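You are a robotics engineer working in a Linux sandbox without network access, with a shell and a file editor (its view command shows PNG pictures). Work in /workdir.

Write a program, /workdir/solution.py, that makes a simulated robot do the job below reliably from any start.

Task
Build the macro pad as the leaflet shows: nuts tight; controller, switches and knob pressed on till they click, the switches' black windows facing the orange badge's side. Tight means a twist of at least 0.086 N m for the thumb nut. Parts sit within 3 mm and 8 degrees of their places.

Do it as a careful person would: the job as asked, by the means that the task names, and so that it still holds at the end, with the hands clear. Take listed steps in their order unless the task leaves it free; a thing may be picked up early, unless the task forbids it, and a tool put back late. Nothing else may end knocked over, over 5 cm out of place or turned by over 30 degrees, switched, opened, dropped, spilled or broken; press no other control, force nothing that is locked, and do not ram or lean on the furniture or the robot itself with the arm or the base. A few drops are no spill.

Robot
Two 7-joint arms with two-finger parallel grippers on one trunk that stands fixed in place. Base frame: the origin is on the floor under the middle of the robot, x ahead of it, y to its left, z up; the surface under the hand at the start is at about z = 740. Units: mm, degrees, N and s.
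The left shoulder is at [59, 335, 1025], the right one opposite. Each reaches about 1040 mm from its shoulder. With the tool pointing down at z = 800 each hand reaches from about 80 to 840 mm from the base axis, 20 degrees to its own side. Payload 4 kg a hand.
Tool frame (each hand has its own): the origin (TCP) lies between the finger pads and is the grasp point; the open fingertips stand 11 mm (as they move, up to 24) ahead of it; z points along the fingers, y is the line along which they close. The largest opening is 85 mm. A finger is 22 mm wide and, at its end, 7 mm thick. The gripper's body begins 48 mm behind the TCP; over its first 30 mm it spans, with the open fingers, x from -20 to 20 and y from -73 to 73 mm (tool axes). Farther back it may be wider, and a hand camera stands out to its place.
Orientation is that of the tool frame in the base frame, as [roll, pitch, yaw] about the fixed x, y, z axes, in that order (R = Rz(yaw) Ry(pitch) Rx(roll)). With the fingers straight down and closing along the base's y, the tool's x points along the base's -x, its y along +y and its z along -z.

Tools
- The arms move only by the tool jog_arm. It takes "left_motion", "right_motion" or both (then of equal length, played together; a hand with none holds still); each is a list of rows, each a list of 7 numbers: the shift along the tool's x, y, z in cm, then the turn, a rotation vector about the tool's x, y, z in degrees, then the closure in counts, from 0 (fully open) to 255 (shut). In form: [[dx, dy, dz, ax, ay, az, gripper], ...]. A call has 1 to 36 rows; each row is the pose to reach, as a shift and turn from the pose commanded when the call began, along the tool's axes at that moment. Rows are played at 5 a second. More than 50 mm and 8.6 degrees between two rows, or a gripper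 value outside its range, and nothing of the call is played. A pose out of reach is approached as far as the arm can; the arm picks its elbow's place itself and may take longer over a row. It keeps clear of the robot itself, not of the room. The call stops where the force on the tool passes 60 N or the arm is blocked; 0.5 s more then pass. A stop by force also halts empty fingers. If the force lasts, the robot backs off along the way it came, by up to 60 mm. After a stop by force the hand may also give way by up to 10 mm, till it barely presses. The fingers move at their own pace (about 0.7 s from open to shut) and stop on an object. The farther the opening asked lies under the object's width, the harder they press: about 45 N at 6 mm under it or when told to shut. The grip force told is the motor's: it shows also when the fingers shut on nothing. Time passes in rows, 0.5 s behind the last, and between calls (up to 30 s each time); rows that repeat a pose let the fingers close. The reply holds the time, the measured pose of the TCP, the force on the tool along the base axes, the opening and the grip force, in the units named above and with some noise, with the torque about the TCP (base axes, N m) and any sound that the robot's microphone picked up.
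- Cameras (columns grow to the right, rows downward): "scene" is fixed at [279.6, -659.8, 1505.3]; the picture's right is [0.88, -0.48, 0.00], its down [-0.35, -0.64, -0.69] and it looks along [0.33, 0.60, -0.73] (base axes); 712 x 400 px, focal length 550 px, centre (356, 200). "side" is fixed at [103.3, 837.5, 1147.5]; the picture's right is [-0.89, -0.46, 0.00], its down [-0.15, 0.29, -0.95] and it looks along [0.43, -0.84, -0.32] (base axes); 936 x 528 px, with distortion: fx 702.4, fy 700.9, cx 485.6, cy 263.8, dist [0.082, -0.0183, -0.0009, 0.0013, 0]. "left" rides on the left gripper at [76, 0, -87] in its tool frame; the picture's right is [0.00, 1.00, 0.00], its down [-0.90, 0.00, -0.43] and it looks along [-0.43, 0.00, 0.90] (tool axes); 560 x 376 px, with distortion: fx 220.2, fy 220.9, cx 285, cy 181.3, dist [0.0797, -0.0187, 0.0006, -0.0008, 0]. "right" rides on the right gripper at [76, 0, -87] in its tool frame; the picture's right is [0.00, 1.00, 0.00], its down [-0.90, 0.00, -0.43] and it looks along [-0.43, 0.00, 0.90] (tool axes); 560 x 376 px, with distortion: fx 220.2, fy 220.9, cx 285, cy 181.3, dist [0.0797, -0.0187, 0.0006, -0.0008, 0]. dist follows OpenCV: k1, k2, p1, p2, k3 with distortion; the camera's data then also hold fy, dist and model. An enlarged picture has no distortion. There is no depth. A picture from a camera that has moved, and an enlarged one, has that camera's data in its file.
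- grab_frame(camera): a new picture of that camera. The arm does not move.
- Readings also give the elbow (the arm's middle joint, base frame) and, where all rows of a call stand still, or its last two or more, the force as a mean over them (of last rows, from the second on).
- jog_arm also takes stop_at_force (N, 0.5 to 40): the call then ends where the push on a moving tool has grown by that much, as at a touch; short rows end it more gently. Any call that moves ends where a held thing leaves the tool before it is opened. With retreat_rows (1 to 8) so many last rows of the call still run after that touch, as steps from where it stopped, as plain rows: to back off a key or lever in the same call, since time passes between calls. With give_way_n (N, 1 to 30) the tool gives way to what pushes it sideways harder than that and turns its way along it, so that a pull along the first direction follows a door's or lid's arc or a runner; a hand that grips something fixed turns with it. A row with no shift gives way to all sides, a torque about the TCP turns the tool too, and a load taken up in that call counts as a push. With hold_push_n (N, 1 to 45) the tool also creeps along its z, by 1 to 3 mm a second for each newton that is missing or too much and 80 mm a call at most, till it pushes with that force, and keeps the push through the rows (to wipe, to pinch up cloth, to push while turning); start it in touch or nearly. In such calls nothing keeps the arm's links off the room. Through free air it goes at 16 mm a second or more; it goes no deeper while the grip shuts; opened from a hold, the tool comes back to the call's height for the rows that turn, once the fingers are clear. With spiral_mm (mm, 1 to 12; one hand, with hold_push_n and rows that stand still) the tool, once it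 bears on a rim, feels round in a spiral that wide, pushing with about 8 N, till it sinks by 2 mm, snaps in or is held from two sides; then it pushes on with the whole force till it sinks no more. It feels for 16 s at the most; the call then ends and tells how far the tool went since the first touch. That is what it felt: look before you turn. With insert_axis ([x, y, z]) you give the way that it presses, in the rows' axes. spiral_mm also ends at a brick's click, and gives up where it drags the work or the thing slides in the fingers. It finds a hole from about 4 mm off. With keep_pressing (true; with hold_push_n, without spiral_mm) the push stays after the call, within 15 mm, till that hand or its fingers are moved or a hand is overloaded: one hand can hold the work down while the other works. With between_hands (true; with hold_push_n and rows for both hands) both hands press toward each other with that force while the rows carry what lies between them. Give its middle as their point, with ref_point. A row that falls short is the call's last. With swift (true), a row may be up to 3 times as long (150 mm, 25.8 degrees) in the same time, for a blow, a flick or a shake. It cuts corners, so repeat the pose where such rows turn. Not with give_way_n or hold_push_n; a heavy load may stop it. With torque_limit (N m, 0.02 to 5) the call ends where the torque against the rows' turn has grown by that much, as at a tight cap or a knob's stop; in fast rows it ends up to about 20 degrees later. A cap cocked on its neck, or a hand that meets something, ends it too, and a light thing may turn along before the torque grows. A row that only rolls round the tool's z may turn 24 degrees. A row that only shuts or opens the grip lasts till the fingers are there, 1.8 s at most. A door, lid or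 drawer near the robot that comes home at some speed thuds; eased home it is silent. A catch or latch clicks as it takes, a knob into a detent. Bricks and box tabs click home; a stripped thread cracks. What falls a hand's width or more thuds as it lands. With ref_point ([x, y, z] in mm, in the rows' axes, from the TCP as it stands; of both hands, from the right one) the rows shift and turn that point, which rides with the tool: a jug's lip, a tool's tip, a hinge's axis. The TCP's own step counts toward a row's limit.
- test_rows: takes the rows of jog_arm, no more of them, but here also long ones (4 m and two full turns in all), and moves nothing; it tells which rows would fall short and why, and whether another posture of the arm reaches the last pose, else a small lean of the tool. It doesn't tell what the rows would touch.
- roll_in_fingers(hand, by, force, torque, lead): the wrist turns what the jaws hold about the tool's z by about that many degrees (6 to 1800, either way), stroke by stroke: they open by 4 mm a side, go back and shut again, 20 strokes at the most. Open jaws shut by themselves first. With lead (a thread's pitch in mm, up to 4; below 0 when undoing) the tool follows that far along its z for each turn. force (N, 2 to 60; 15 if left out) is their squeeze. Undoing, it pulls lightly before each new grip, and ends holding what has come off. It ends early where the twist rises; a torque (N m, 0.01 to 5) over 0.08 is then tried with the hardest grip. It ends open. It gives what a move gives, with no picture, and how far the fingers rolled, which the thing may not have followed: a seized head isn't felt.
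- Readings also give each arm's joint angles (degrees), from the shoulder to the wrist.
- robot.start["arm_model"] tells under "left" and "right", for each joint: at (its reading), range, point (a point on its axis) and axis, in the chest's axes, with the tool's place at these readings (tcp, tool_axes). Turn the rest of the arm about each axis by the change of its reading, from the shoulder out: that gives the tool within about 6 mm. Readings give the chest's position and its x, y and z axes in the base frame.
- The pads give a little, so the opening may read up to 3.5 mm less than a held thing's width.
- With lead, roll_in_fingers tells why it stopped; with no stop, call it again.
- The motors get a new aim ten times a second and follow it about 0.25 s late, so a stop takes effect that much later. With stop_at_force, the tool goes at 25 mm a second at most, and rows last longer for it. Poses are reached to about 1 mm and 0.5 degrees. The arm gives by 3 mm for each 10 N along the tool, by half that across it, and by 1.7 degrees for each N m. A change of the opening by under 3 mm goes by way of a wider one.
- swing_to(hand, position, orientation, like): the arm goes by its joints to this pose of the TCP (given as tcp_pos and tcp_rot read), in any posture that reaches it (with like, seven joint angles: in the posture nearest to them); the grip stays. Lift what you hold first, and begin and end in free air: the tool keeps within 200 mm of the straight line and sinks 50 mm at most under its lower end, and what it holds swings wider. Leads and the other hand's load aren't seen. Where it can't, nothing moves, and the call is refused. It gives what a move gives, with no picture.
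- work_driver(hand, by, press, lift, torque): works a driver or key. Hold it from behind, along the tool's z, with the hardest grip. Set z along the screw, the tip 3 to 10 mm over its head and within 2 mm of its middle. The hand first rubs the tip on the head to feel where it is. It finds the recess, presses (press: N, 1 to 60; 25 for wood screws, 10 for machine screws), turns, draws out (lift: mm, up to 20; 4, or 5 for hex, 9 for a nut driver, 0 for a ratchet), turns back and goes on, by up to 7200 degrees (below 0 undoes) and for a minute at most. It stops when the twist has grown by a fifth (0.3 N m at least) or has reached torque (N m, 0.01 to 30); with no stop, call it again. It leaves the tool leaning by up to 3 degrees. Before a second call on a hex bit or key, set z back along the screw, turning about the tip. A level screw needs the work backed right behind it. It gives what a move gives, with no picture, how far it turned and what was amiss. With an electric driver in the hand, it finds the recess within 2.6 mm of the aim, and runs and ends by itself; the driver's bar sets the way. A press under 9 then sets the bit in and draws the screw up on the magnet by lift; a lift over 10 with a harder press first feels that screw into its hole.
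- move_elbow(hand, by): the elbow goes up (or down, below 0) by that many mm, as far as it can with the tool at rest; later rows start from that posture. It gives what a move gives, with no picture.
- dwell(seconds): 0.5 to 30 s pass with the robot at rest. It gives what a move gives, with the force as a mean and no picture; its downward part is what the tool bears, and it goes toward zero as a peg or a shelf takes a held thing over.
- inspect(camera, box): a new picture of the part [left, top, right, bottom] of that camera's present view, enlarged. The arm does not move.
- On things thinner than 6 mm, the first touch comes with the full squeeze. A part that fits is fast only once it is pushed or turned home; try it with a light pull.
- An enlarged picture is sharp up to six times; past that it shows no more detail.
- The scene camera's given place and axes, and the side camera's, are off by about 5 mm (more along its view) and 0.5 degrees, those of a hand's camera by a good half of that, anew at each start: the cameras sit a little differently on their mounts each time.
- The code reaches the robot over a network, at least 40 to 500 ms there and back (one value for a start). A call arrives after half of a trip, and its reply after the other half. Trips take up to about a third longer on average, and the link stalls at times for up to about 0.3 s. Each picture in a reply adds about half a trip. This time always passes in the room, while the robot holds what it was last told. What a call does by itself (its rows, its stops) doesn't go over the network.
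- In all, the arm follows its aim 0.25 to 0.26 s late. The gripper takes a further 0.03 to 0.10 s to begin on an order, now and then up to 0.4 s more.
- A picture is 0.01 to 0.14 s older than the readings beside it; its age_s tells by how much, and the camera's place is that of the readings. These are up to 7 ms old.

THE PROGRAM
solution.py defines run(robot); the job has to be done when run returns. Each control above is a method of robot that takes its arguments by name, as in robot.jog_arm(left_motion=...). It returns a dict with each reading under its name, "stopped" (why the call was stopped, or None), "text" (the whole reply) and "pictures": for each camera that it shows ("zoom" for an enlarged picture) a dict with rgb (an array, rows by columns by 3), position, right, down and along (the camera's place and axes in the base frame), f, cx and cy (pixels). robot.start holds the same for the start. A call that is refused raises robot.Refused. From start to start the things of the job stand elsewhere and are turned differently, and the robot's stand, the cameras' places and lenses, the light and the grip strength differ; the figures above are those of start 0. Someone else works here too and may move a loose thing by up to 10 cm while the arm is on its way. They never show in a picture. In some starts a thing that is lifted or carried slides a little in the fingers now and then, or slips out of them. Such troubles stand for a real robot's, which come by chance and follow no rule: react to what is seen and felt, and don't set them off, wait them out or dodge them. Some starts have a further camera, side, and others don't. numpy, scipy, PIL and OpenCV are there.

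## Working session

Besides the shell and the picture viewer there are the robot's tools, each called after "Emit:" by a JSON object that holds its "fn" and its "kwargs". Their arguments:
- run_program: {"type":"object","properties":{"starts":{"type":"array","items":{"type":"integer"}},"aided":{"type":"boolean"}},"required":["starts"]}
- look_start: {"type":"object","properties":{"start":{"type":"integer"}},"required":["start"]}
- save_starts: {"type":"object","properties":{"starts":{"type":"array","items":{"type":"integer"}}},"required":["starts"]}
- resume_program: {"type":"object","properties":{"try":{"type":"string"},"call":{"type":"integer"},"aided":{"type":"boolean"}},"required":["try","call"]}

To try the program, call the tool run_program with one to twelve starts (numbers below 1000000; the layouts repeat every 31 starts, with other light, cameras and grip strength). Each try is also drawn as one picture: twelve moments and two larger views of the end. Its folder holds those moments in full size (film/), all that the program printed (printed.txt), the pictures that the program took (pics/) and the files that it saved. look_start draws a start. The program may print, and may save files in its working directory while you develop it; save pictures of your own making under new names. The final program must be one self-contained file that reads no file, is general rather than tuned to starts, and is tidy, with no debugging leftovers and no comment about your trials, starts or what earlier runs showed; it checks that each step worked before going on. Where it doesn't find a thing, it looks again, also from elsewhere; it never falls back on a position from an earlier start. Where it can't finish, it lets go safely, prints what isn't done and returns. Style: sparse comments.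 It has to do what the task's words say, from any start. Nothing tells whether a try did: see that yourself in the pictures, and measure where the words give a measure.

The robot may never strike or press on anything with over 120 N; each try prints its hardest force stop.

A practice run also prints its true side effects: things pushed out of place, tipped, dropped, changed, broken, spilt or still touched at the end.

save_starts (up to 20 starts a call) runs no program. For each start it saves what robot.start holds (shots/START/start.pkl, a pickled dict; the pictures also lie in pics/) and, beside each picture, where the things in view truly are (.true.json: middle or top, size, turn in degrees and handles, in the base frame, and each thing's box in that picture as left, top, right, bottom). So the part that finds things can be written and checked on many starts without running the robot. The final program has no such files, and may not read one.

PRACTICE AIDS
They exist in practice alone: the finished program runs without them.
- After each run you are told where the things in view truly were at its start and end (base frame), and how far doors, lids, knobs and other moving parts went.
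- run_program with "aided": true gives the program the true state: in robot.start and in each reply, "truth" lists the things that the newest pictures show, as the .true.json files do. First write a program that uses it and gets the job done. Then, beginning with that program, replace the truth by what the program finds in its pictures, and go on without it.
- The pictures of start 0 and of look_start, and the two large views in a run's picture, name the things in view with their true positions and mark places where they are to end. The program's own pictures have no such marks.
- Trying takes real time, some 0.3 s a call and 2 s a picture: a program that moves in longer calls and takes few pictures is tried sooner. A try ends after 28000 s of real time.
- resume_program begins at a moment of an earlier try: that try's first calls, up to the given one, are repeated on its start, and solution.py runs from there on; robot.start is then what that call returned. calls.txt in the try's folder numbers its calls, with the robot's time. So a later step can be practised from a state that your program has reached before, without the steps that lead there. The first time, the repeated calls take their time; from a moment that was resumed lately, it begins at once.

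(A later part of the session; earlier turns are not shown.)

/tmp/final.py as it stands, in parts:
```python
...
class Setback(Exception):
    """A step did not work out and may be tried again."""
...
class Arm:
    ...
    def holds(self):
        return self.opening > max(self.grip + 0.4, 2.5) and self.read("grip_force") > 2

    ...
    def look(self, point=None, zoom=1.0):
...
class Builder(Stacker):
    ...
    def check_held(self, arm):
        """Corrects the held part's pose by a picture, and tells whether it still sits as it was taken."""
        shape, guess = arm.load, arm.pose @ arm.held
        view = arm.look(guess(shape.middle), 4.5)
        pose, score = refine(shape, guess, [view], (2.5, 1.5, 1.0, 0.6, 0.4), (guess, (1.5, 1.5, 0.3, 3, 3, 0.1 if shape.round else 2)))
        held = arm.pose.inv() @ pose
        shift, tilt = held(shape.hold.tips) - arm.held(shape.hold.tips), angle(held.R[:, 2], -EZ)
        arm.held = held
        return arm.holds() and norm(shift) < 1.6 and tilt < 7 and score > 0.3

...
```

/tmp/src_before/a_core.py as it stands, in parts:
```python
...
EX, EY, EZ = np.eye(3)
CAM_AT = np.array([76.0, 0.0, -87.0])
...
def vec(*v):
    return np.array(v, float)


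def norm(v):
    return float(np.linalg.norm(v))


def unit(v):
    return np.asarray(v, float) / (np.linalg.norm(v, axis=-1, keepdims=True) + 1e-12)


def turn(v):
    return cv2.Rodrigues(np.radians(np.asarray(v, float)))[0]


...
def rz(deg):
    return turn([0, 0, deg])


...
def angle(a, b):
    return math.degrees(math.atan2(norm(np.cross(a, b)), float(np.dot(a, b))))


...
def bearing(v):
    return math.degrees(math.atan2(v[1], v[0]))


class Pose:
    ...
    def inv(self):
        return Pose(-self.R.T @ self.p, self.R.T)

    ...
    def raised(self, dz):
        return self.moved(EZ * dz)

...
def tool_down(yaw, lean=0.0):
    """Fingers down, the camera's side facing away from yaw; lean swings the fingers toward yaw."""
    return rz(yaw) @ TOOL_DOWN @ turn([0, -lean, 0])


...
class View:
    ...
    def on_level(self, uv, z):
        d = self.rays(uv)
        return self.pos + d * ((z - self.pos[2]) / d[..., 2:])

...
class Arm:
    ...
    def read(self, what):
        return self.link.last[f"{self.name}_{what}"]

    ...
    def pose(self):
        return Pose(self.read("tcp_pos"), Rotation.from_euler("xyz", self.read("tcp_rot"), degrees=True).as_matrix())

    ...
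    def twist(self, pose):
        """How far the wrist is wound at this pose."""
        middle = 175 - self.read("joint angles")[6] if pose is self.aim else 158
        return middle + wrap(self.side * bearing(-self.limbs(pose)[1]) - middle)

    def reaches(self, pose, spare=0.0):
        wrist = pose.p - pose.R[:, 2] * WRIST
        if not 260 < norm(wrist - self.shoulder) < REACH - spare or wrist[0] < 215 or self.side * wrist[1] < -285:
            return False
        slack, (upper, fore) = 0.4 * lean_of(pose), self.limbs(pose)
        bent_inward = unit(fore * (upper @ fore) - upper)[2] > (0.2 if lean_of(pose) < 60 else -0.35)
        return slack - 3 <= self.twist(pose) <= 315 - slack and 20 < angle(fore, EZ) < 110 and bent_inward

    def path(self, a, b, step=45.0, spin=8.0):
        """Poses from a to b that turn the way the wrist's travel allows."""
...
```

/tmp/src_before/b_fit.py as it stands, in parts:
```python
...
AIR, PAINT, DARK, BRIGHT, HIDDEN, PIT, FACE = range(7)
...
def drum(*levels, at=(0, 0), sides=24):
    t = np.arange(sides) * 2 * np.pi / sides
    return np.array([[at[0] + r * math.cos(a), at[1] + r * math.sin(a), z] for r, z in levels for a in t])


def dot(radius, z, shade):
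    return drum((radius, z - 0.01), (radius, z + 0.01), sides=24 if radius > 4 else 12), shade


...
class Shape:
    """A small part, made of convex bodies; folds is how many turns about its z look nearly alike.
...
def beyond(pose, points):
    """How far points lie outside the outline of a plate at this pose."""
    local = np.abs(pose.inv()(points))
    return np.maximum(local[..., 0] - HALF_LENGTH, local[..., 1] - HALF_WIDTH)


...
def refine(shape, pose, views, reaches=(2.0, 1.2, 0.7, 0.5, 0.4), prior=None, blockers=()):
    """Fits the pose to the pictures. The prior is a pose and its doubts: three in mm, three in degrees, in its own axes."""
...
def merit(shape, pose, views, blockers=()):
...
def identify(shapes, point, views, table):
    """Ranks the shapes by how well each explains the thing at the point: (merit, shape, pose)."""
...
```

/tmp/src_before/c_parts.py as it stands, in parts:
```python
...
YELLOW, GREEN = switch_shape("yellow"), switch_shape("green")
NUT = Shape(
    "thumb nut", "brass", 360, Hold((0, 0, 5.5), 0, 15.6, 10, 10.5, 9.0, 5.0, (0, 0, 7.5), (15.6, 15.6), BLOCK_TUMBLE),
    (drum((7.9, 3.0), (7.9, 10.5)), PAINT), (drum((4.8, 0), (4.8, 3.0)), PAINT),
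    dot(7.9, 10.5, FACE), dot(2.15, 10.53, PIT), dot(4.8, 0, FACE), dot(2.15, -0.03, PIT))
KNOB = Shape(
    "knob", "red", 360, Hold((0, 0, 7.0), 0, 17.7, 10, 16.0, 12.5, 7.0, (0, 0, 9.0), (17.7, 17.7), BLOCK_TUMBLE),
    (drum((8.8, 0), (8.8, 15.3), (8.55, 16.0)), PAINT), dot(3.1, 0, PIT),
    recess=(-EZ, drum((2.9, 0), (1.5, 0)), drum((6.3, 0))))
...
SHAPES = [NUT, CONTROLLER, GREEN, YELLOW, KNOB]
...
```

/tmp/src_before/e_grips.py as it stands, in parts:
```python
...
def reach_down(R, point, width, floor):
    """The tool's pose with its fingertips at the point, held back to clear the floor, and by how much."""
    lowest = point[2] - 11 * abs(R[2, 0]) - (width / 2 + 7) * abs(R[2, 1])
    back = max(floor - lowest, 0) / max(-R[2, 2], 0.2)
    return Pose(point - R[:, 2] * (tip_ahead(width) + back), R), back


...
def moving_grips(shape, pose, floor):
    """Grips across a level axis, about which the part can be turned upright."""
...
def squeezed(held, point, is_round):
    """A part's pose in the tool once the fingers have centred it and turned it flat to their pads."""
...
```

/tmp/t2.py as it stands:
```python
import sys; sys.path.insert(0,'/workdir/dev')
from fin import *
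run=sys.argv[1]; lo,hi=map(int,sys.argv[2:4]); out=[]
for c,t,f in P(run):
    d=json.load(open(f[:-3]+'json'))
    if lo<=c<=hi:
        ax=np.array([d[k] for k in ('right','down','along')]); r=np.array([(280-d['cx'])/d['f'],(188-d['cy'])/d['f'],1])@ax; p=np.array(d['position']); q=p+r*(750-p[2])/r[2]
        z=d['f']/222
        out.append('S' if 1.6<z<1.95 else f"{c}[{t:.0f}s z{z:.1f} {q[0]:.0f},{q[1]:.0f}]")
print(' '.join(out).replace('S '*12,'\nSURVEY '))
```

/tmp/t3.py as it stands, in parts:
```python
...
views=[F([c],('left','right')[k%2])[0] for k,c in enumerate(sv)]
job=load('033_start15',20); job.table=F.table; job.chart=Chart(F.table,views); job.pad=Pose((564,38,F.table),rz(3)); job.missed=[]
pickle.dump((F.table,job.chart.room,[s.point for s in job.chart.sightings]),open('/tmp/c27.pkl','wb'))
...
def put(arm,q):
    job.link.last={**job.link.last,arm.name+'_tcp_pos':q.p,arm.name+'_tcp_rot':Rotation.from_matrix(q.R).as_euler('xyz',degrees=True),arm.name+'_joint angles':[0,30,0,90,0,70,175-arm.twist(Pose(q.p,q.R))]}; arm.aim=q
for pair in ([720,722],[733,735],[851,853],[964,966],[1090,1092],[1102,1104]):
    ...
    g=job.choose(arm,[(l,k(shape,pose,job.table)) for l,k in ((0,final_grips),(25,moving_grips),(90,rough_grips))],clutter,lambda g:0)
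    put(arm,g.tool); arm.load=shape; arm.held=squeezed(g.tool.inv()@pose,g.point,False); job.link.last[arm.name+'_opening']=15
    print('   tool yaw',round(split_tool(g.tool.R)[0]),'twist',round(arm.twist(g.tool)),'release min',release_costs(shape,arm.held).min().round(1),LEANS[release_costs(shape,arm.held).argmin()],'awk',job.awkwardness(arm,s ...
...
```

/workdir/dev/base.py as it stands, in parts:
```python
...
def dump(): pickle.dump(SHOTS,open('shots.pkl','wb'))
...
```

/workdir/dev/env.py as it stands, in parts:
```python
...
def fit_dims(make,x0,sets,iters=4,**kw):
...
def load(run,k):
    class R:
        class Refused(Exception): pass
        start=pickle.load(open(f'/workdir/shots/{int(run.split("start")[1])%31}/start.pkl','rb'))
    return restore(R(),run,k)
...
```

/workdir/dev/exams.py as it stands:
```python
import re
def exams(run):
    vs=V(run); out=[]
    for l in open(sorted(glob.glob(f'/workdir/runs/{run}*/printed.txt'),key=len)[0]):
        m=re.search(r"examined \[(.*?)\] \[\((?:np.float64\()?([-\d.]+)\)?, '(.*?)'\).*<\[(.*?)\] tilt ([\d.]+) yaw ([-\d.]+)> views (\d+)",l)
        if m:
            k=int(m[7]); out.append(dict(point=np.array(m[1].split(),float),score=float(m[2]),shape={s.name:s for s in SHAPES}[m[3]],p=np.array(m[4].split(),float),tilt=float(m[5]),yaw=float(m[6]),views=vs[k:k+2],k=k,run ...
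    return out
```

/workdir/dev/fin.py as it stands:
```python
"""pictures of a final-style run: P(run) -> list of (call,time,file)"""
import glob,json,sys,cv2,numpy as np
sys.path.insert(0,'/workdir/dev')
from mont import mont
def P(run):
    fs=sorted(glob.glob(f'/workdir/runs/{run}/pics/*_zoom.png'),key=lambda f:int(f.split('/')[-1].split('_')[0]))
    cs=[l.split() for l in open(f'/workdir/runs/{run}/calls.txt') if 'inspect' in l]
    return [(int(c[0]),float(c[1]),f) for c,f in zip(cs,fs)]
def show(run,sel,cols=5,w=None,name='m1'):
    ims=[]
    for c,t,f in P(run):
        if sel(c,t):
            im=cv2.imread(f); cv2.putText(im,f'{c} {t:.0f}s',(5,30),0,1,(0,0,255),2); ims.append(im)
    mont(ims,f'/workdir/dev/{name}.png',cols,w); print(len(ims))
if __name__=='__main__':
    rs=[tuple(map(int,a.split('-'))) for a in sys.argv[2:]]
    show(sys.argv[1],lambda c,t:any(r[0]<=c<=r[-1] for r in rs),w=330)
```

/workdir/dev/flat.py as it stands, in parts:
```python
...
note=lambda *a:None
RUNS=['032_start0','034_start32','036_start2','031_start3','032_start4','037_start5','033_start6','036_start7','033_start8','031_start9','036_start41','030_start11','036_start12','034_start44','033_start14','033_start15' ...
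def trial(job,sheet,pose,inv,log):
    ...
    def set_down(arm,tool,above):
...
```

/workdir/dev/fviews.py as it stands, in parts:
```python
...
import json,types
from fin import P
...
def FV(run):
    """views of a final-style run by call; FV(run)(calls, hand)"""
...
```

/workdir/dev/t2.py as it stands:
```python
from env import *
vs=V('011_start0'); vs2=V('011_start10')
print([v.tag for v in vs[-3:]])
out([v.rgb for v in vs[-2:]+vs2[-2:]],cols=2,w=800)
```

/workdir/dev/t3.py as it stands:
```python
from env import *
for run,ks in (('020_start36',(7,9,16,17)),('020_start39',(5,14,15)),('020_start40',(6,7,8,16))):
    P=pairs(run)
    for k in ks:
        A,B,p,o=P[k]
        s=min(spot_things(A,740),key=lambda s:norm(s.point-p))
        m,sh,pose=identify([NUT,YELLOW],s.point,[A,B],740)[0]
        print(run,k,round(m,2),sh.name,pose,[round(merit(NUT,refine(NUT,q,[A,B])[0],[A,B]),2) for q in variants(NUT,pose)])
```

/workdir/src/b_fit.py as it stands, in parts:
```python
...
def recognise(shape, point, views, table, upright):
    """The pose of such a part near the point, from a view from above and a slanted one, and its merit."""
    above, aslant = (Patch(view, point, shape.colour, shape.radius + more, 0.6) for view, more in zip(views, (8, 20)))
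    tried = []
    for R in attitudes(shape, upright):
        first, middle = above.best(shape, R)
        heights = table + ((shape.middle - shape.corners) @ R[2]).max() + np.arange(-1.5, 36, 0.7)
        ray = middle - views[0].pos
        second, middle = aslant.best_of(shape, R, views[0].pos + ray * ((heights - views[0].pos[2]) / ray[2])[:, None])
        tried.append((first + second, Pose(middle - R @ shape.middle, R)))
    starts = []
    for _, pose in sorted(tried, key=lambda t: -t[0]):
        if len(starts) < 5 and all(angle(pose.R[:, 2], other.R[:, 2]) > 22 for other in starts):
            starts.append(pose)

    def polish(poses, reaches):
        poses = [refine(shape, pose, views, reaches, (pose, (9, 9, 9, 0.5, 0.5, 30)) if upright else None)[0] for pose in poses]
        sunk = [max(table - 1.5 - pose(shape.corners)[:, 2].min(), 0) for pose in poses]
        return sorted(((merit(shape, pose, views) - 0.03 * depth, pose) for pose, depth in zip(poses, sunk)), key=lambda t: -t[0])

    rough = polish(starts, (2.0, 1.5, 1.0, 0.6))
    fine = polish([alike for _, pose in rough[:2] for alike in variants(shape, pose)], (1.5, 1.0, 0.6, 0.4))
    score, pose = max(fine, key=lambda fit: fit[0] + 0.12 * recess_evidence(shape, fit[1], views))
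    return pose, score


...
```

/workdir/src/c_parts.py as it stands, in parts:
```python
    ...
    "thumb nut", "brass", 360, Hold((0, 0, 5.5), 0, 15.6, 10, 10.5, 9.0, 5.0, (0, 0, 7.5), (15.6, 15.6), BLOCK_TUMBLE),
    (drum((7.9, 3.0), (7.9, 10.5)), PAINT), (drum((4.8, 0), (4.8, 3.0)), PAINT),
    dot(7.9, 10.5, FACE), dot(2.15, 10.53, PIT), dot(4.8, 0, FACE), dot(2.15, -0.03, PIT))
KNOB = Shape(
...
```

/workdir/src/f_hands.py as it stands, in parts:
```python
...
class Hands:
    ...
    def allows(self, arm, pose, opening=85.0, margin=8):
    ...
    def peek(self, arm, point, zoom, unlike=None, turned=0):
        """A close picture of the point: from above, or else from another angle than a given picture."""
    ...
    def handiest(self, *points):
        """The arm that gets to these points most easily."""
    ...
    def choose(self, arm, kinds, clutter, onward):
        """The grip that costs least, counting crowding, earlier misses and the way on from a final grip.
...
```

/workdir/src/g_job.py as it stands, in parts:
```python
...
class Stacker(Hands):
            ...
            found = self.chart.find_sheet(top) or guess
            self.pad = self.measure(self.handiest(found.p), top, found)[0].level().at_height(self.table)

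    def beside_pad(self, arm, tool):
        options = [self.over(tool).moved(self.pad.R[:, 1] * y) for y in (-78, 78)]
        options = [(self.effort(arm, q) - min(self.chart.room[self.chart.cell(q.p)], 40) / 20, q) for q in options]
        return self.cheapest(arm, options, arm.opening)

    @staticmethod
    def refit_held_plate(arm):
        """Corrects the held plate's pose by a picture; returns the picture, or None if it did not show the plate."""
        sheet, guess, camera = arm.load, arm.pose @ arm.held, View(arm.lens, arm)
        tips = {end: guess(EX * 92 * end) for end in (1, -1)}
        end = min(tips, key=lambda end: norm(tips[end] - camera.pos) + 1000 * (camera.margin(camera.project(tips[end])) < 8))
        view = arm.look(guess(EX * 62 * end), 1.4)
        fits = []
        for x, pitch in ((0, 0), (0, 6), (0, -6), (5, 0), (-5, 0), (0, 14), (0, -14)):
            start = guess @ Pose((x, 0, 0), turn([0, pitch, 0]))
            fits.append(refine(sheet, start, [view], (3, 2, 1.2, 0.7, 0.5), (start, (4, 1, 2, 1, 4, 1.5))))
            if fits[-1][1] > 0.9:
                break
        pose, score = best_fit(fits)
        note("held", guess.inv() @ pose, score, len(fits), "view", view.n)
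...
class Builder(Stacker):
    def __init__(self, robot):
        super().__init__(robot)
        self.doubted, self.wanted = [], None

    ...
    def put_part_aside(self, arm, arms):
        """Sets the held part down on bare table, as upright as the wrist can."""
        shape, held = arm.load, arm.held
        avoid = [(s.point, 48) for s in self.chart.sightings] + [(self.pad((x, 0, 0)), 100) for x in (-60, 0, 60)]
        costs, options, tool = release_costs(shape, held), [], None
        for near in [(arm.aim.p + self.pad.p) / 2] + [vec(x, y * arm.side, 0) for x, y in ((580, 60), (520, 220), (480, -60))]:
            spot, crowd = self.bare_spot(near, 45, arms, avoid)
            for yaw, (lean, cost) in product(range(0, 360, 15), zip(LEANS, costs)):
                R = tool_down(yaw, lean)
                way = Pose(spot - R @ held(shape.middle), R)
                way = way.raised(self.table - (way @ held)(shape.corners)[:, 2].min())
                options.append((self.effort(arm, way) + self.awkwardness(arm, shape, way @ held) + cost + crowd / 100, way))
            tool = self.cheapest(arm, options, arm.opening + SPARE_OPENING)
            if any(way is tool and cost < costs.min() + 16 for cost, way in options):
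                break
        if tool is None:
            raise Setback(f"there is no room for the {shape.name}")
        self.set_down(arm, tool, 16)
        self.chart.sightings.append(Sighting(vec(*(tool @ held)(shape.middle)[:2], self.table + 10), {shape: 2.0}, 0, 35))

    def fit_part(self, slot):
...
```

View /workdir/dev/m1.png

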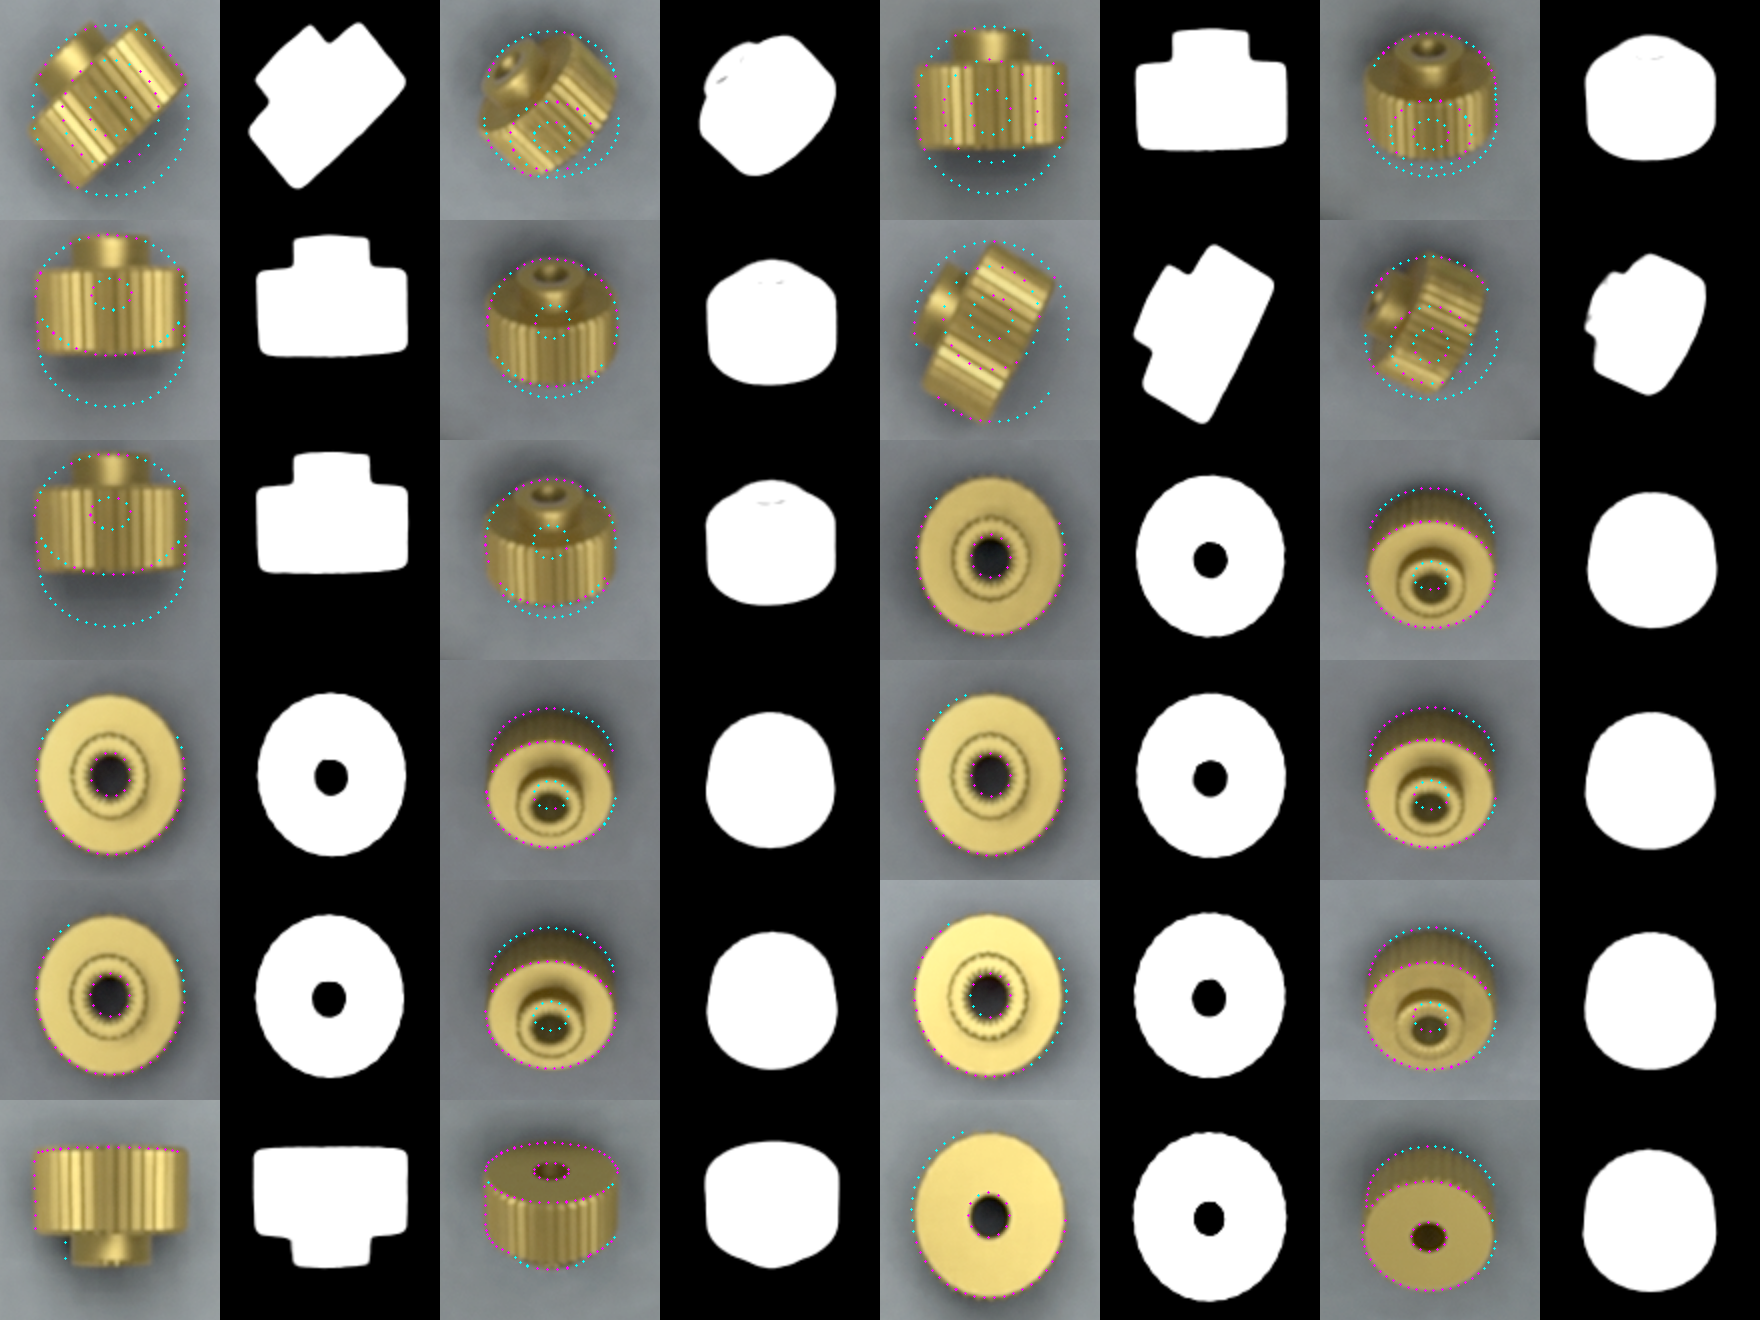

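```bash
cd /workdir && cat > /tmp/t5.py <<'E'
exec(open('/workdir/dev/fviews.py').read())
exec(open('/workdir/dev/exams.py').read())
F=FV('044_start26'); D=[]
for pair,lab,h in (([320,322],90,'right'),([397,399],90,'right'),([482,484],90,'right'),([513,515],90,'right'),([585,587],90,'right'),([597,599],180,'right'),([614,616],180,'right'),([628,630],180,'right'),([642,644],180,'right'),([678,680],180,'left'),([691,693],90,'left'),([703,705],0,'left')):
    if pair[0]==320: h='left'
    vs=F(pair,h); D.append(dict(point=vs[0].on_level(vs[0].size/2,F.table+10),views=vs,tilt=lab,run='044_26',k=pair[0],shape='thumb nut',score=0,p=None,table=F.table))
for d in sorted(glob.glob('/workdir/runs/0[23]*/views.pkl')):
    run=d.split('/')[-2]
    if run<'028' or run>'038': continue
    m=re.findall(r'table ([\d.]+) mount',open(f'/workdir/runs/{run}/printed.txt').read())
    for e in exams(run):
        if e['shape'].round and len(e['views'])==2:
            for v in e['views']: v.cache={}
            D.append({**e,'shape':e['shape'].name,'table':float(m[-1]) if m else 740.})
pickle.dump(D,open('/tmp/rounds.pkl','wb'))
import collections
print(collections.Counter((e['shape'],int(round(e['tilt']/45)*45),e['score']>.78) for e in D))
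def make(rb=4.8,hb=3.0,r=7.9,z0=0,rp=2.15):
    return Shape("thumb nut","brass",360,NUT.hold,(drum((r,hb),(r,10.5)),PAINT),(drum((rb,z0),(rb,hb)),PAINT),dot(r,10.5,FACE),dot(2.15,10.53,PIT),dot(rb,z0,FACE),dot(rp,z0-.03,PIT))
sets=[]
for e in D[:11]:
    sh=make(4.1)
    c=vec(*e['point'][:2],F.table+(8 if e['tilt']==90 else 5.2))
    fits=[refine(sh,Pose(c-R@sh.middle,R),e['views'],(2,1.5,1,.6,.4))[0] for R in [rz(a)@turn([e['tilt'],0,0]) for a in range(0,360,20 if e['tilt']==90 else 400)]]
    p=max(fits,key=lambda p:merit(sh,p,e['views'])); print(e['k'],p,round(merit(sh,p,e['views']),2),round(merit(NUT,p,e['views']),2)); sets.append([p,e['views']])
fit_dims(make,dict(rb=4.1,hb=3.0,z0=0,rp=2.15),sets,3)
E
timeout 550 python3 /tmp/t5.py
```

```text
Counter({('thumb nut', 0, True): 110, ('knob', 0, True): 45, ('thumb nut', 90, False): 6, ('thumb nut', 180, False): 5, ('knob', 180, False): 2, ('thumb nut', 0, False): 1, ('knob', 90, True): 1, ('knob', 45, True): 1})
320 <[585.79 -78.66 747.89] tilt 89.8 yaw 156.9> 0.95 0.9
397 <[585.63 -78.36 747.61] tilt 89.9 yaw 176.5> 0.97 0.89
482 <[585.58 -78.2  747.43] tilt 90.2 yaw 177.6> 0.97 0.89
513 <[585.59 -78.32 748.06] tilt 90.1 yaw 171.6> 0.92 0.87
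585 <[585.6  -78.27 747.7 ] tilt 90.4 yaw 174.2> 0.96 0.89
597 <[487.02 135.94 752.77] tilt 165.3 yaw 175.6> 0.81 0.74
614 <[392.07 -15.15 751.52] tilt 176.1 yaw 1.6> 0.91 0.8
628 <[391.77 -15.11 750.81] tilt 175.2 yaw 28.7> 0.91 0.81
642 <[391.73 -14.8  751.6 ] tilt 175.1 yaw 32.2> 0.9 0.8
678 <[392.78 -15.27 751.34] tilt 177.7 yaw 167.8> 0.89 0.8
691 <[557.64 161.87 748.06] tilt 94.0 yaw -28.5> 0.97 0.93
{'rb': 4.3, 'hb': 3.2, 'z0': 0, 'rp': 2.15} -707.7126517055241
{'rb': 4.3, 'hb': 3.1, 'z0': 0, 'rp': 2.15} -717.0549549944753
{'rb': 4.3, 'hb': 3.3, 'z0': 0, 'rp': 2.15} -721.0996167421786
```

```bash
cd /workdir && rm -rf /tmp/src_043 && cp -r src /tmp/src_043 && cp -r src keep/src_043 && python3 - <<'E'
import sys
sys.path.insert(0,'/workdir/dev'); from ed import *
rep('c_parts','''    (drum((7.9, 3.0), (7.9, 10.5)), PAINT), (drum((4.8, 0), (4.8, 3.0)), PAINT),
    dot(7.9, 10.5, FACE), dot(2.15, 10.53, PIT), dot(4.8, 0, FACE), dot(2.15, -0.03, PIT))''','''    (drum((7.9, 3.0), (7.9, 10.5)), PAINT), (drum((4.2, 0), (4.2, 3.0)), PAINT),
    dot(7.9, 10.5, FACE), dot(2.15, 10.53, PIT), dot(4.2, 0, FACE), dot(2.15, -0.03, PIT))''')
rep('b_fit','''        if len(starts) < 5 and all(''','''        most = 8 if shape.round and abs(pose.tilt - 90) < 1 else 5
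        if len(starts) < most and all(''')
rep('g_job','''    @staticmethod
    def awkwardness(arm, shape, pose):
        """What it costs that the arm lacks good ways to take a part that lies so."""
        if pose.tilt > 50:
            ways = [Pose(pose.p + EZ * 20, tool_down(bearing(pose.R[:, 2]) + way, lean)) for way, lean in ((180, 32), (0, -45))]
            return 20 * (not arm.reaches(ways[0])) + 3 * (not arm.reaches(ways[1]))
''','''    def awkwardness(self, arm, shape, pose):
        """What it costs that the arm lacks good ways to take a part that lies so, or has laid it so before."""
        if pose.tilt > 50:
            up, cost = pose.R[:, 2], 0
            for way, lean, worth in ((180, 38, 20), (0, -52, 3)):
                tool = reach_down(tool_down(bearing(up) + way, lean), pose(shape.hold.waist), shape.hold.width, self.table + 1)[0]
                cost += worth * (not self.allows(arm, tool, 40))
            return cost + 8 * sum(norm(pose.p - at.p) < 30 and angle(up, at.R[:, 2]) < 25 for at in self.laid)
''')
rep('g_job','''        self.set_down(arm, tool, 16)
''','''        self.set_down(arm, tool, 16)
        self.laid = self.laid[-7:] + [tool @ held]
''')
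rep('g_job','self.doubted, self.wanted = [], None','self.doubted, self.laid, self.wanted = [], [], None')
E
cat > /tmp/t6.py <<'E'
exec(open('/workdir/dev/env.py').read())
note=lambda *a:None
D=pickle.load(open('/tmp/rounds.pkl','rb')); k=int(sys.argv[1]); ds=[]
for e in D[k::2]:
    sh={s.name:s for s in SHAPES}[e['shape']]
    if sh is KNOB and e['tilt']<10: continue
    s,_,p=identify([sh],e['point'],e['views'],e['table'])[0]
    d=0 if e['p'] is None else norm(p.p-e['p']); ds.append(d)
    if e['p'] is None or d>.4 or e['tilt']>10 or abs(s-e['score'])>.03: print(e['run'],e['k'],sh.name,'was',e['tilt'],e['score'],'now',round(s,2),p,round(d,2),flush=True)
print(len(ds),np.median(ds))
E
export OMP_NUM_THREADS=1 OPENBLAS_NUM_THREADS=1; (timeout 280 python3 /tmp/t6.py 0 > /tmp/o0 2>&1 & timeout 280 python3 /tmp/t6.py 1 > /tmp/o1 2>&1; wait); cat /tmp/o0 /tmp/o1
```

```text
044_26 320 thumb nut was 90 0 now 0.95 <[585.84 -78.62 747.79] tilt 89.4 yaw 171.5> 0
044_26 482 thumb nut was 90 0 now 0.97 <[585.57 -78.13 747.32] tilt 89.4 yaw 177.7> 0
044_26 585 thumb nut was 90 0 now 0.97 <[585.62 -78.13 747.49] tilt 89.3 yaw 177.0> 0
044_26 614 thumb nut was 180 0 now 0.95 <[392.22 -15.19 751.48] tilt 179.9 yaw 10.6> 0
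044_26 642 thumb nut was 180 0 now 0.95 <[391.82 -14.9  751.55] tilt 180.0 yaw 40.4> 0
044_26 691 thumb nut was 90 0 now 0.96 <[557.61 161.89 748.07] tilt 94.1 yaw -29.9> 0
032_start0 100 thumb nut was 13.2 0.91 now 0.91 <[ 668.93 -313.78  744.36] tilt 12.5 yaw -55.6> 0.1
035_start36 91 thumb nut was 4.4 0.91 now 0.9 <[482.32 -83.1  739.63] tilt 0.1 yaw -1.3> 1.29
036_start2 173 knob was 180.0 0.66 now 0.89 <[396.82  87.91 770.73] tilt 90.0 yaw 175.9> 10.38
036_start7 219 knob was 63.9 0.9 now 0.9 <[440.32 166.57 772.56] tilt 63.1 yaw 133.3> 0.23
62 0.016481022191837218
044_26 397 thumb nut was 90 0 now 0.98 <[585.61 -78.29 747.52] tilt 89.3 yaw 178.3> 0
044_26 513 thumb nut was 90 0 now 0.92 <[585.74 -78.27 747.82] tilt 89.6 yaw 171.3> 0
044_26 597 thumb nut was 180 0 now 0.91 <[484.49 136.17 750.98] tilt 180.0 yaw 103.4> 0
044_26 628 thumb nut was 180 0 now 0.96 <[391.9  -15.16 750.77] tilt 179.9 yaw 40.0> 0
044_26 678 thumb nut was 180 0 now 0.97 <[392.95 -15.09 751.17] tilt 180.0 yaw -58.2> 0
044_26 703 thumb nut was 0 0 now 0.93 <[524.8  150.13 739.98] tilt 0.1 yaw -0.3> 0
033_start6 64 thumb nut was 4.7 0.89 now 0.89 <[553.24  40.66 740.61] tilt 0.1 yaw 6.2> 1.45
034_start43 95 thumb nut was 4.9 0.9 now 0.9 <[ 411.99 -181.99  740.74] tilt 0.1 yaw 0.1> 1.42
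036_start12 89 thumb nut was 4.8 0.91 now 0.9 <[ 760.84 -151.11  740.62] tilt 0.1 yaw -4.2> 1.32
036_start2 175 knob was 91.2 0.9 now 0.91 <[397.21 103.91 770.33] tilt 91.2 yaw -6.0> 0.06
036_start41 81 thumb nut was 0.1 0.89 now 0.89 <[629.34  45.3  739.81] tilt 4.6 yaw -12.6> 0.86
036_start7 221 knob was 180.0 0.13 now 0.1 <[402.53  61.22 744.01] tilt 0.0 yaw 0.0> 24.6
64 0.014048458042132903
```

```bash
cd /workdir && cat > dev/lying.py <<'E'
exec(open('/workdir/dev/env.py').read())
import collections
note=lambda *a:None
if sys.argv[1]=='old': exec(open('/tmp/src_043/g_job.py').read())
RUNS=['032_start0','034_start32','036_start2','032_start4','037_start5','033_start6','036_start7','033_start8','036_start41','036_start12','033_start14','033_start15']
rng=np.random.default_rng(2); tally=collections.Counter(); T=[]
for run in RUNS:
    try: job=load(run,19)
    except Exception as e: print(run,'skip'); continue
    job.__class__=Builder; S=list(job.chart.sightings); pad0=job.pad
    def put(arm,q):
        job.link.last={**job.link.last,arm.name+'_tcp_pos':q.p,arm.name+'_tcp_rot':Rotation.from_matrix(q.R).as_euler('xyz',degrees=True),arm.name+'_joint angles':[0,30,0,90,0,70,175-arm.twist(Pose(q.p,q.R))]}; arm.aim=q; job.out={arm}
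    job.travel=lambda arm,g,*a,**k:put(arm,g)
    for a in job.arms: a.look=lambda *x,a=a:types.SimpleNamespace(pos=a.aim(CAM_AT)); a.load=None; put(a,a.aim)
    import types
    for n in range(int(sys.argv[2])):
        job.laid=[]; job.missed=[]; job.chart.sightings=list(S); shape=YELLOW; log=[]
        while True:
            p=job.pad.p+rng.normal(0,110,3)*vec(1,1,0)
            if beyond(job.pad,p)>25 and 350<p[0]<720: break
        pose=Pose(p,rz(rng.uniform(0,360))@turn([rng.choice([72,117,117,138]),0,0])@rz(90*rng.integers(4)))
        for k in range(14):
            pose=pose.raised(job.table-pose(shape.corners)[:,2].min())
            if pose.tilt<42: break
            arm=job.handiest(pose.p,job.pad.p); job.peek(arm,pose.p,3.6,unlike=job.peek(arm,pose.p,3.2))
            clutter=types.SimpleNamespace(cost=lambda pts:float((beyond(job.pad,pts)<1).mean()*5))
            g=job.choose(arm,[(25,moving_grips(shape,pose,job.table))],clutter,lambda g:0)
            put(arm,g.tool); arm.load=shape; arm.held=squeezed(g.tool.inv()@pose,g.point,False); job.link.last[arm.name+'_opening']=15
            job.set_down=lambda arm,tool,ab:put(arm,tool)
            t=time.time(); job.put_part_aside(arm,{arm,job.handiest(job.pad.p)}); T.append(time.time()-t); job.chart.sightings.pop(); arm.load=None
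            pose=arm.aim@arm.held; t=pose.tilt; s=0 if t<12 else 28 if t<42 else 138 if t<64 else 72 if t<87 else 117 if t<126 else 138
            pose=Pose(pose.p,turn(unit(np.cross(EZ,pose.R[:,2]))*(s-t))@pose.R) if t>.01 else pose
            log.append(f'{arm.name[0]}{s}@{pose.p[0]:.0f},{pose.p[1]:.0f}/{bearing(pose.R[:,2]):.0f}')
        tally[k]+=1
        if k>4: print(run,job.pad,' '.join(log)[:170],flush=True)
print(sys.argv[1],sorted(tally.items()),'time',np.mean(T).round(1),np.max(T).round(1))
E
export OMP_NUM_THREADS=1 OPENBLAS_NUM_THREADS=1; (timeout 400 python3 dev/lying.py old 5 > /tmp/o0 2>&1 & timeout 400 python3 dev/lying.py new 5 > /tmp/o1 2>&1; wait); cat /tmp/o0 /tmp/o1; sed -i 's/job.missed=\[\]$/job.missed=[]; job.laid=[]/' /tmp/t3.py; timeout 120 python3 /tmp/t3.py | grep -v "best\|tool yaw"
```

```text
032_start0 <[543.14  13.68 739.7 ] tilt 0.0 yaw -91.2> r117@445,52/-15 r117@445,40/-15 r117@445,40/-15 r117@445,40/-15 r117@445,40/-15 r117@445,40/-15 r117@445,40/-15 r117@445,40/-15 r117@445,40/-15 r117@445,40/-15 r117@445,4
032_start0 <[543.14  13.68 739.7 ] tilt 0.0 yaw -91.2> r117@445,40/-0 r117@445,40/-0 r117@445,40/-0 r117@445,40/-0 r117@445,40/-0 r117@445,40/-0 r117@445,40/-0 r117@445,40/-0 r117@445,40/-0 r117@445,40/-0 r117@445,40/-0 r117@
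032_start0 <[543.14  13.68 739.7 ] tilt 0.0 yaw -91.2> l117@445,40/0 l117@445,40/-0 l117@445,40/-0 l117@445,40/-0 l117@445,40/-0 l117@445,40/-0 l117@445,40/-0 l117@445,40/-0 l117@445,40/-0 l117@445,40/-0 l117@445,40/-0 l117@4
034_start32 <[540.71  87.63 739.6 ] tilt 0.0 yaw -179.3> r117@391,136/-15 r117@427,172/-30 r117@433,178/-30 r117@433,178/-30 r117@433,178/-30 r117@433,178/-30 r117@433,178/-30 r117@433,178/-30 r117@433,178/-30 r117@433,178/-30 
036_start2 <[469.09 110.51 739.7 ] tilt 0.0 yaw 179.4> r117@385,214/-30 r117@385,214/-30 r117@385,214/-30 r117@385,214/-30 r117@385,214/-30 r117@385,214/-30 r117@385,214/-30 r117@385,214/-30 r117@385,214/-30 r117@385,214/-30 
037_start5 <[436.8   31.86 739.9 ] tilt 0.0 yaw 160.5> r117@440,137/-60 r117@458,131/-60 r117@458,131/-60 r117@458,131/-60 r117@458,131/-60 r117@458,131/-60 r117@458,131/-60 r117@458,131/-60 r117@458,131/-60 r117@458,131/-60 
036_start41 skip
036_start12 skip
033_start14 <[402.11 147.88 739.9 ] tilt 0.0 yaw -177.4> l117@512,63/75 l117@512,63/60 l117@511,63/45 l117@511,64/30 l28@512,64/-150
033_start15 <[541.07  -6.82 739.9 ] tilt 0.0 yaw -85.6> r117@445,-56/-0 r117@445,-38/-0 r117@445,-38/-0 r117@445,-38/-0 r117@445,-38/-0 r117@445,-38/-0 r117@445,-38/-0 r117@445,-38/-0 r117@445,-38/-0 r117@445,-38/-0 r117@445,-
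old [(1, 25), (2, 16), (4, 1), (5, 1), (13, 7)] time 0.3 0.6
036_start41 skip
036_start12 skip
new [(1, 25), (2, 25)] time 0.4 0.8
[720, 722] left 0.91 <[559.54 -62.1  746.41] tilt 117.3 yaw -104.2> up bearing 76
   grip left moving cost 59.48768778313101 62.930011687623946 lean 30.000065324598065 at [0.  0.  0.4] crowd 0.0
   down <[560.38 -61.35 746.01] tilt 104.3 yaw 60.0> up bearing -120 lean 17 awk 3
[733, 735] left 0.9 <[554.01 -62.78 746.38] tilt 117.5 yaw 149.7> up bearing 60
   grip left moving cost 63.27775147781798 63.8006792404924 lean 31.33903053992853 at [0.  0.  0.4] crowd 0.0
   down <[560.62 -61.64 746.28] tilt 113.4 yaw -60.0> up bearing -150 lean 26 awk 3
[851, 853] left 0.89 <[493.33 -68.67 746.96] tilt 117.3 yaw -135.3> up bearing 45
   grip left moving cost 63.6 63.87343495746097 lean 0.12524730482854987 at [0.  0.  0.4] crowd 0.0
   down <[554.69 -61.81 745.97] tilt 112.3 yaw 15.0> up bearing -165 lean 5 awk 11
[964, 966] left 0.89 <[560.46 -61.65 747.16] tilt 116.7 yaw -134.7> up bearing 45
   grip left moving cost 63.6 63.88143172684771 lean 0.2837175212695353 at [0.  0.  0.4] crowd 0.0
   down <[643.81 141.3  745.93] tilt 111.7 yaw -105.0> up bearing 75 lean 5 awk 0
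[1090, 1092] right 0.87 <[559.92 -60.9  744.68] tilt 117.3 yaw 46.3> up bearing 46
   grip right moving cost 64.3 67.46580480806165 lean 12.00073356369604 at [0.  0.  0.4] crowd 0.0
   down <[559.5  -61.5  746.03] tilt 113.3 yaw -45.0> up bearing -45 lean 16 awk 0
[1102, 1104] left 0.89 <[612.08 -61.04 745.77] tilt 117.7 yaw 45.1> up bearing -45
   grip left moving cost 63.58 63.88837521205248 lean 0.22983710073025337 at [0.  0.  0.4] crowd 0.0
   down <[560.35 -61.39 746.29] tilt 113.7 yaw -30.0> up bearing -120 lean 4 awk 11
```

```bash
cd /workdir && sed -e 's/shape=YELLOW; log/shape=[NUT,KNOB,CONTROLLER][n%3]; log/' -e 's/rng.choice(\[72,117,117,138\])/rng.choice([90,180])/' -e 's/s=0 if t<12 else .*/s=0 if t<45 else 90 if t<135 else 180/' -e 's/print(run,job.pad,/print(run,shape.name,job.pad,/' dev/lying.py > /tmp/lying2.py
cat > /tmp/t7.py <<'E'
exec(open('/workdir/dev/fviews.py').read())
F=FV('042_start18'); cs=[c for c,t,f in P('042_start18')]
for c in (420,):
    for h in ('left','right'):
        vs=F([c,cs[cs.index(c)+1]],h); print(c,h,identify([NUT],vs[0].on_level(vs[0].size/2,F.table+10),vs,F.table)[0][::2])
E
export OMP_NUM_THREADS=1 OPENBLAS_NUM_THREADS=1; (timeout 200 python3 /tmp/lying2.py new 6 > /tmp/o0 2>&1 & (timeout 100 python3 /tmp/t7.py; python3 /tmp/t2.py 042_start18 500 640 | sed 's/ [0-9]*\[[0-9]*s z3.6[^]]*\]//g'; timeout 100 python3 dev/mock.py 5 13 2>&1 | grep -i "result\|error") > /tmp/o1 2>&1; wait); cat /tmp/o0 /tmp/o1; python3 dev/fin.py 042_start18 369-422 528-560
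```

```text
036_start41 skip
036_start12 skip
new [(1, 25), (2, 35)] time 0.4 1.6
420 left (np.float64(0.03658536585365854), <[414.34  85.22 781.33] tilt 90.0 yaw 90.0>)
420 right (np.float64(0.04700854700854701), <[414.33  82.84 760.33] tilt 90.0 yaw -90.0>)
500[1129s z3.2 549,-484] 
SURVEY 525[1168s z2.3 459,178] 527[1171s z2.3 513,140] 529[1173s z2.3 571,103] 531[1177s z3.2 432,173] 560[1308s z3.2 581,-193] 
SURVEY 593[1366s z2.3 458,177] 595[1368s z2.3 517,140] 597[1370s z2.3 574,102] 600[1378s z3.2 575,-173] 612[1403s z3.2 497,29] 620[1419s z4.5 483,-0] 621[1419s z2.8 554,103] 639[1452s z3.2 687,50]
RESULT 5 time 1080.8000000000022 bad 0
RESULT 13 time 1192.4000000000035 bad 0
13
```

View /workdir/dev/m1.png

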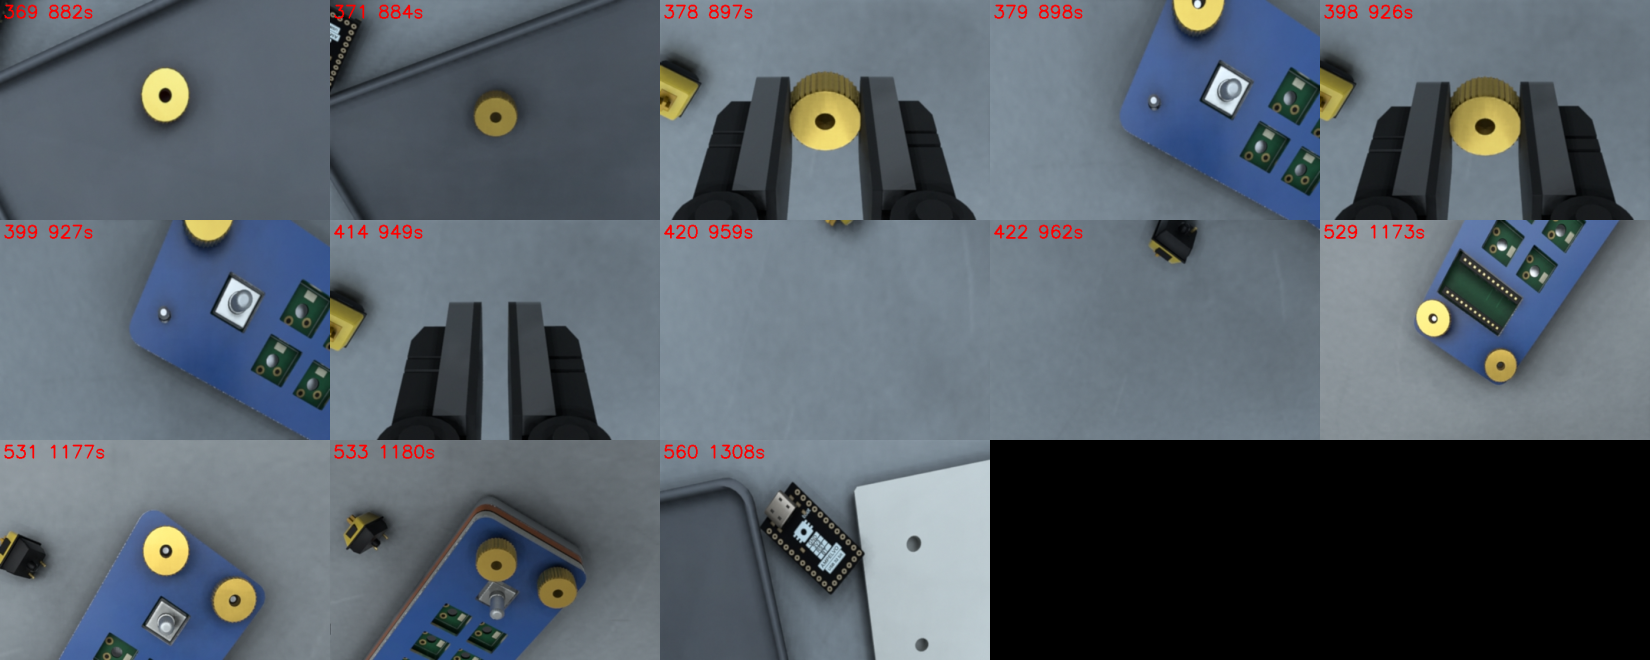

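```bash
cd /workdir && python3 - <<'E'
import sys
sys.path.insert(0,'/workdir/dev'); from ed import *
rep('g_job','''        shape, guess = arm.load, arm.pose @ arm.held
        view = arm.look(guess(shape.middle), 4.5)
''','''        shape, guess = arm.load, arm.pose @ arm.held
        if not arm.holds():
            raise Setback(f"the {shape.name} slipped out of the fingers")
        view = arm.look(guess(shape.middle), 4.5)
''')
rep('g_job','return arm.holds() and norm(shift) < 1.6','return norm(shift) < 1.6')
E
(timeout 300 python3 dev/mock.py 5 2>&1 | grep -i "result\|error") ; python3 dev/final.py && cp solution.py keep/final_045.py; diff keep/final_043.py solution.py
```

```text
RESULT 5 time 1184.400000000003 bad 0
unused ['run'] attrs set()
undefined {'trouble', 'refusal'}
2451 lines; over 130: 0 over 140: 0 max 130
875c875,876
<         if len(starts) < 5 and all(angle(pose.R[:, 2], other.R[:, 2]) > 22 for other in starts):
---
>         most = 8 if shape.round and abs(pose.tilt - 90) < 1 else 5
>         if len(starts) < most and all(angle(pose.R[:, 2], other.R[:, 2]) > 22 for other in starts):
958,959c959,960
<     (drum((7.9, 3.0), (7.9, 10.5)), PAINT), (drum((4.8, 0), (4.8, 3.0)), PAINT),
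<     dot(7.9, 10.5, FACE), dot(2.15, 10.53, PIT), dot(4.8, 0, FACE), dot(2.15, -0.03, PIT))
---
>     (drum((7.9, 3.0), (7.9, 10.5)), PAINT), (drum((4.2, 0), (4.2, 3.0)), PAINT),
>     dot(7.9, 10.5, FACE), dot(2.15, 10.53, PIT), dot(4.2, 0, FACE), dot(2.15, -0.03, PIT))
2080c2081
<         self.doubted, self.wanted = [], None
---
>         self.doubted, self.laid, self.wanted = [], [], None
2153a2155,2156
>         if not arm.holds():
>             raise Setback(f"the {shape.name} slipped out of the fingers")
2160c2163
<         return arm.holds() and norm(shift) < 1.6 and tilt < 7 and score > 0.3
---
>         return norm(shift) < 1.6 and tilt < 7 and score > 0.3
2287,2289c2290,2291
<     @staticmethod
<     def awkwardness(arm, shape, pose):
<         """What it costs that the arm lacks good ways to take a part that lies so."""
---
>     def awkwardness(self, arm, shape, pose):
>         """What it costs that the arm lacks good ways to take a part that lies so, or has laid it so before."""
2291,2292c2293,2297
<             ways = [Pose(pose.p + EZ * 20, tool_down(bearing(pose.R[:, 2]) + way, lean)) for way, lean in ((180, 32), (0, -45))]
<             return 20 * (not arm.reaches(ways[0])) + 3 * (not arm.reaches(ways[1]))
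---
>             up, cost = pose.R[:, 2], 0
>             for way, lean, worth in ((180, 38, 20), (0, -52, 3)):
>                 tool = reach_down(tool_down(bearing(up) + way, lean), pose(shape.hold.waist), shape.hold.width, self.table + 1)[0]
>                 cost += worth * (not self.allows(arm, tool, 40))
>             return cost + 8 * sum(norm(pose.p - at.p) < 30 and angle(up, at.R[:, 2]) < 25 for at in self.laid)
2312a2318
>         self.laid = self.laid[-7:] + [tool @ held]
```

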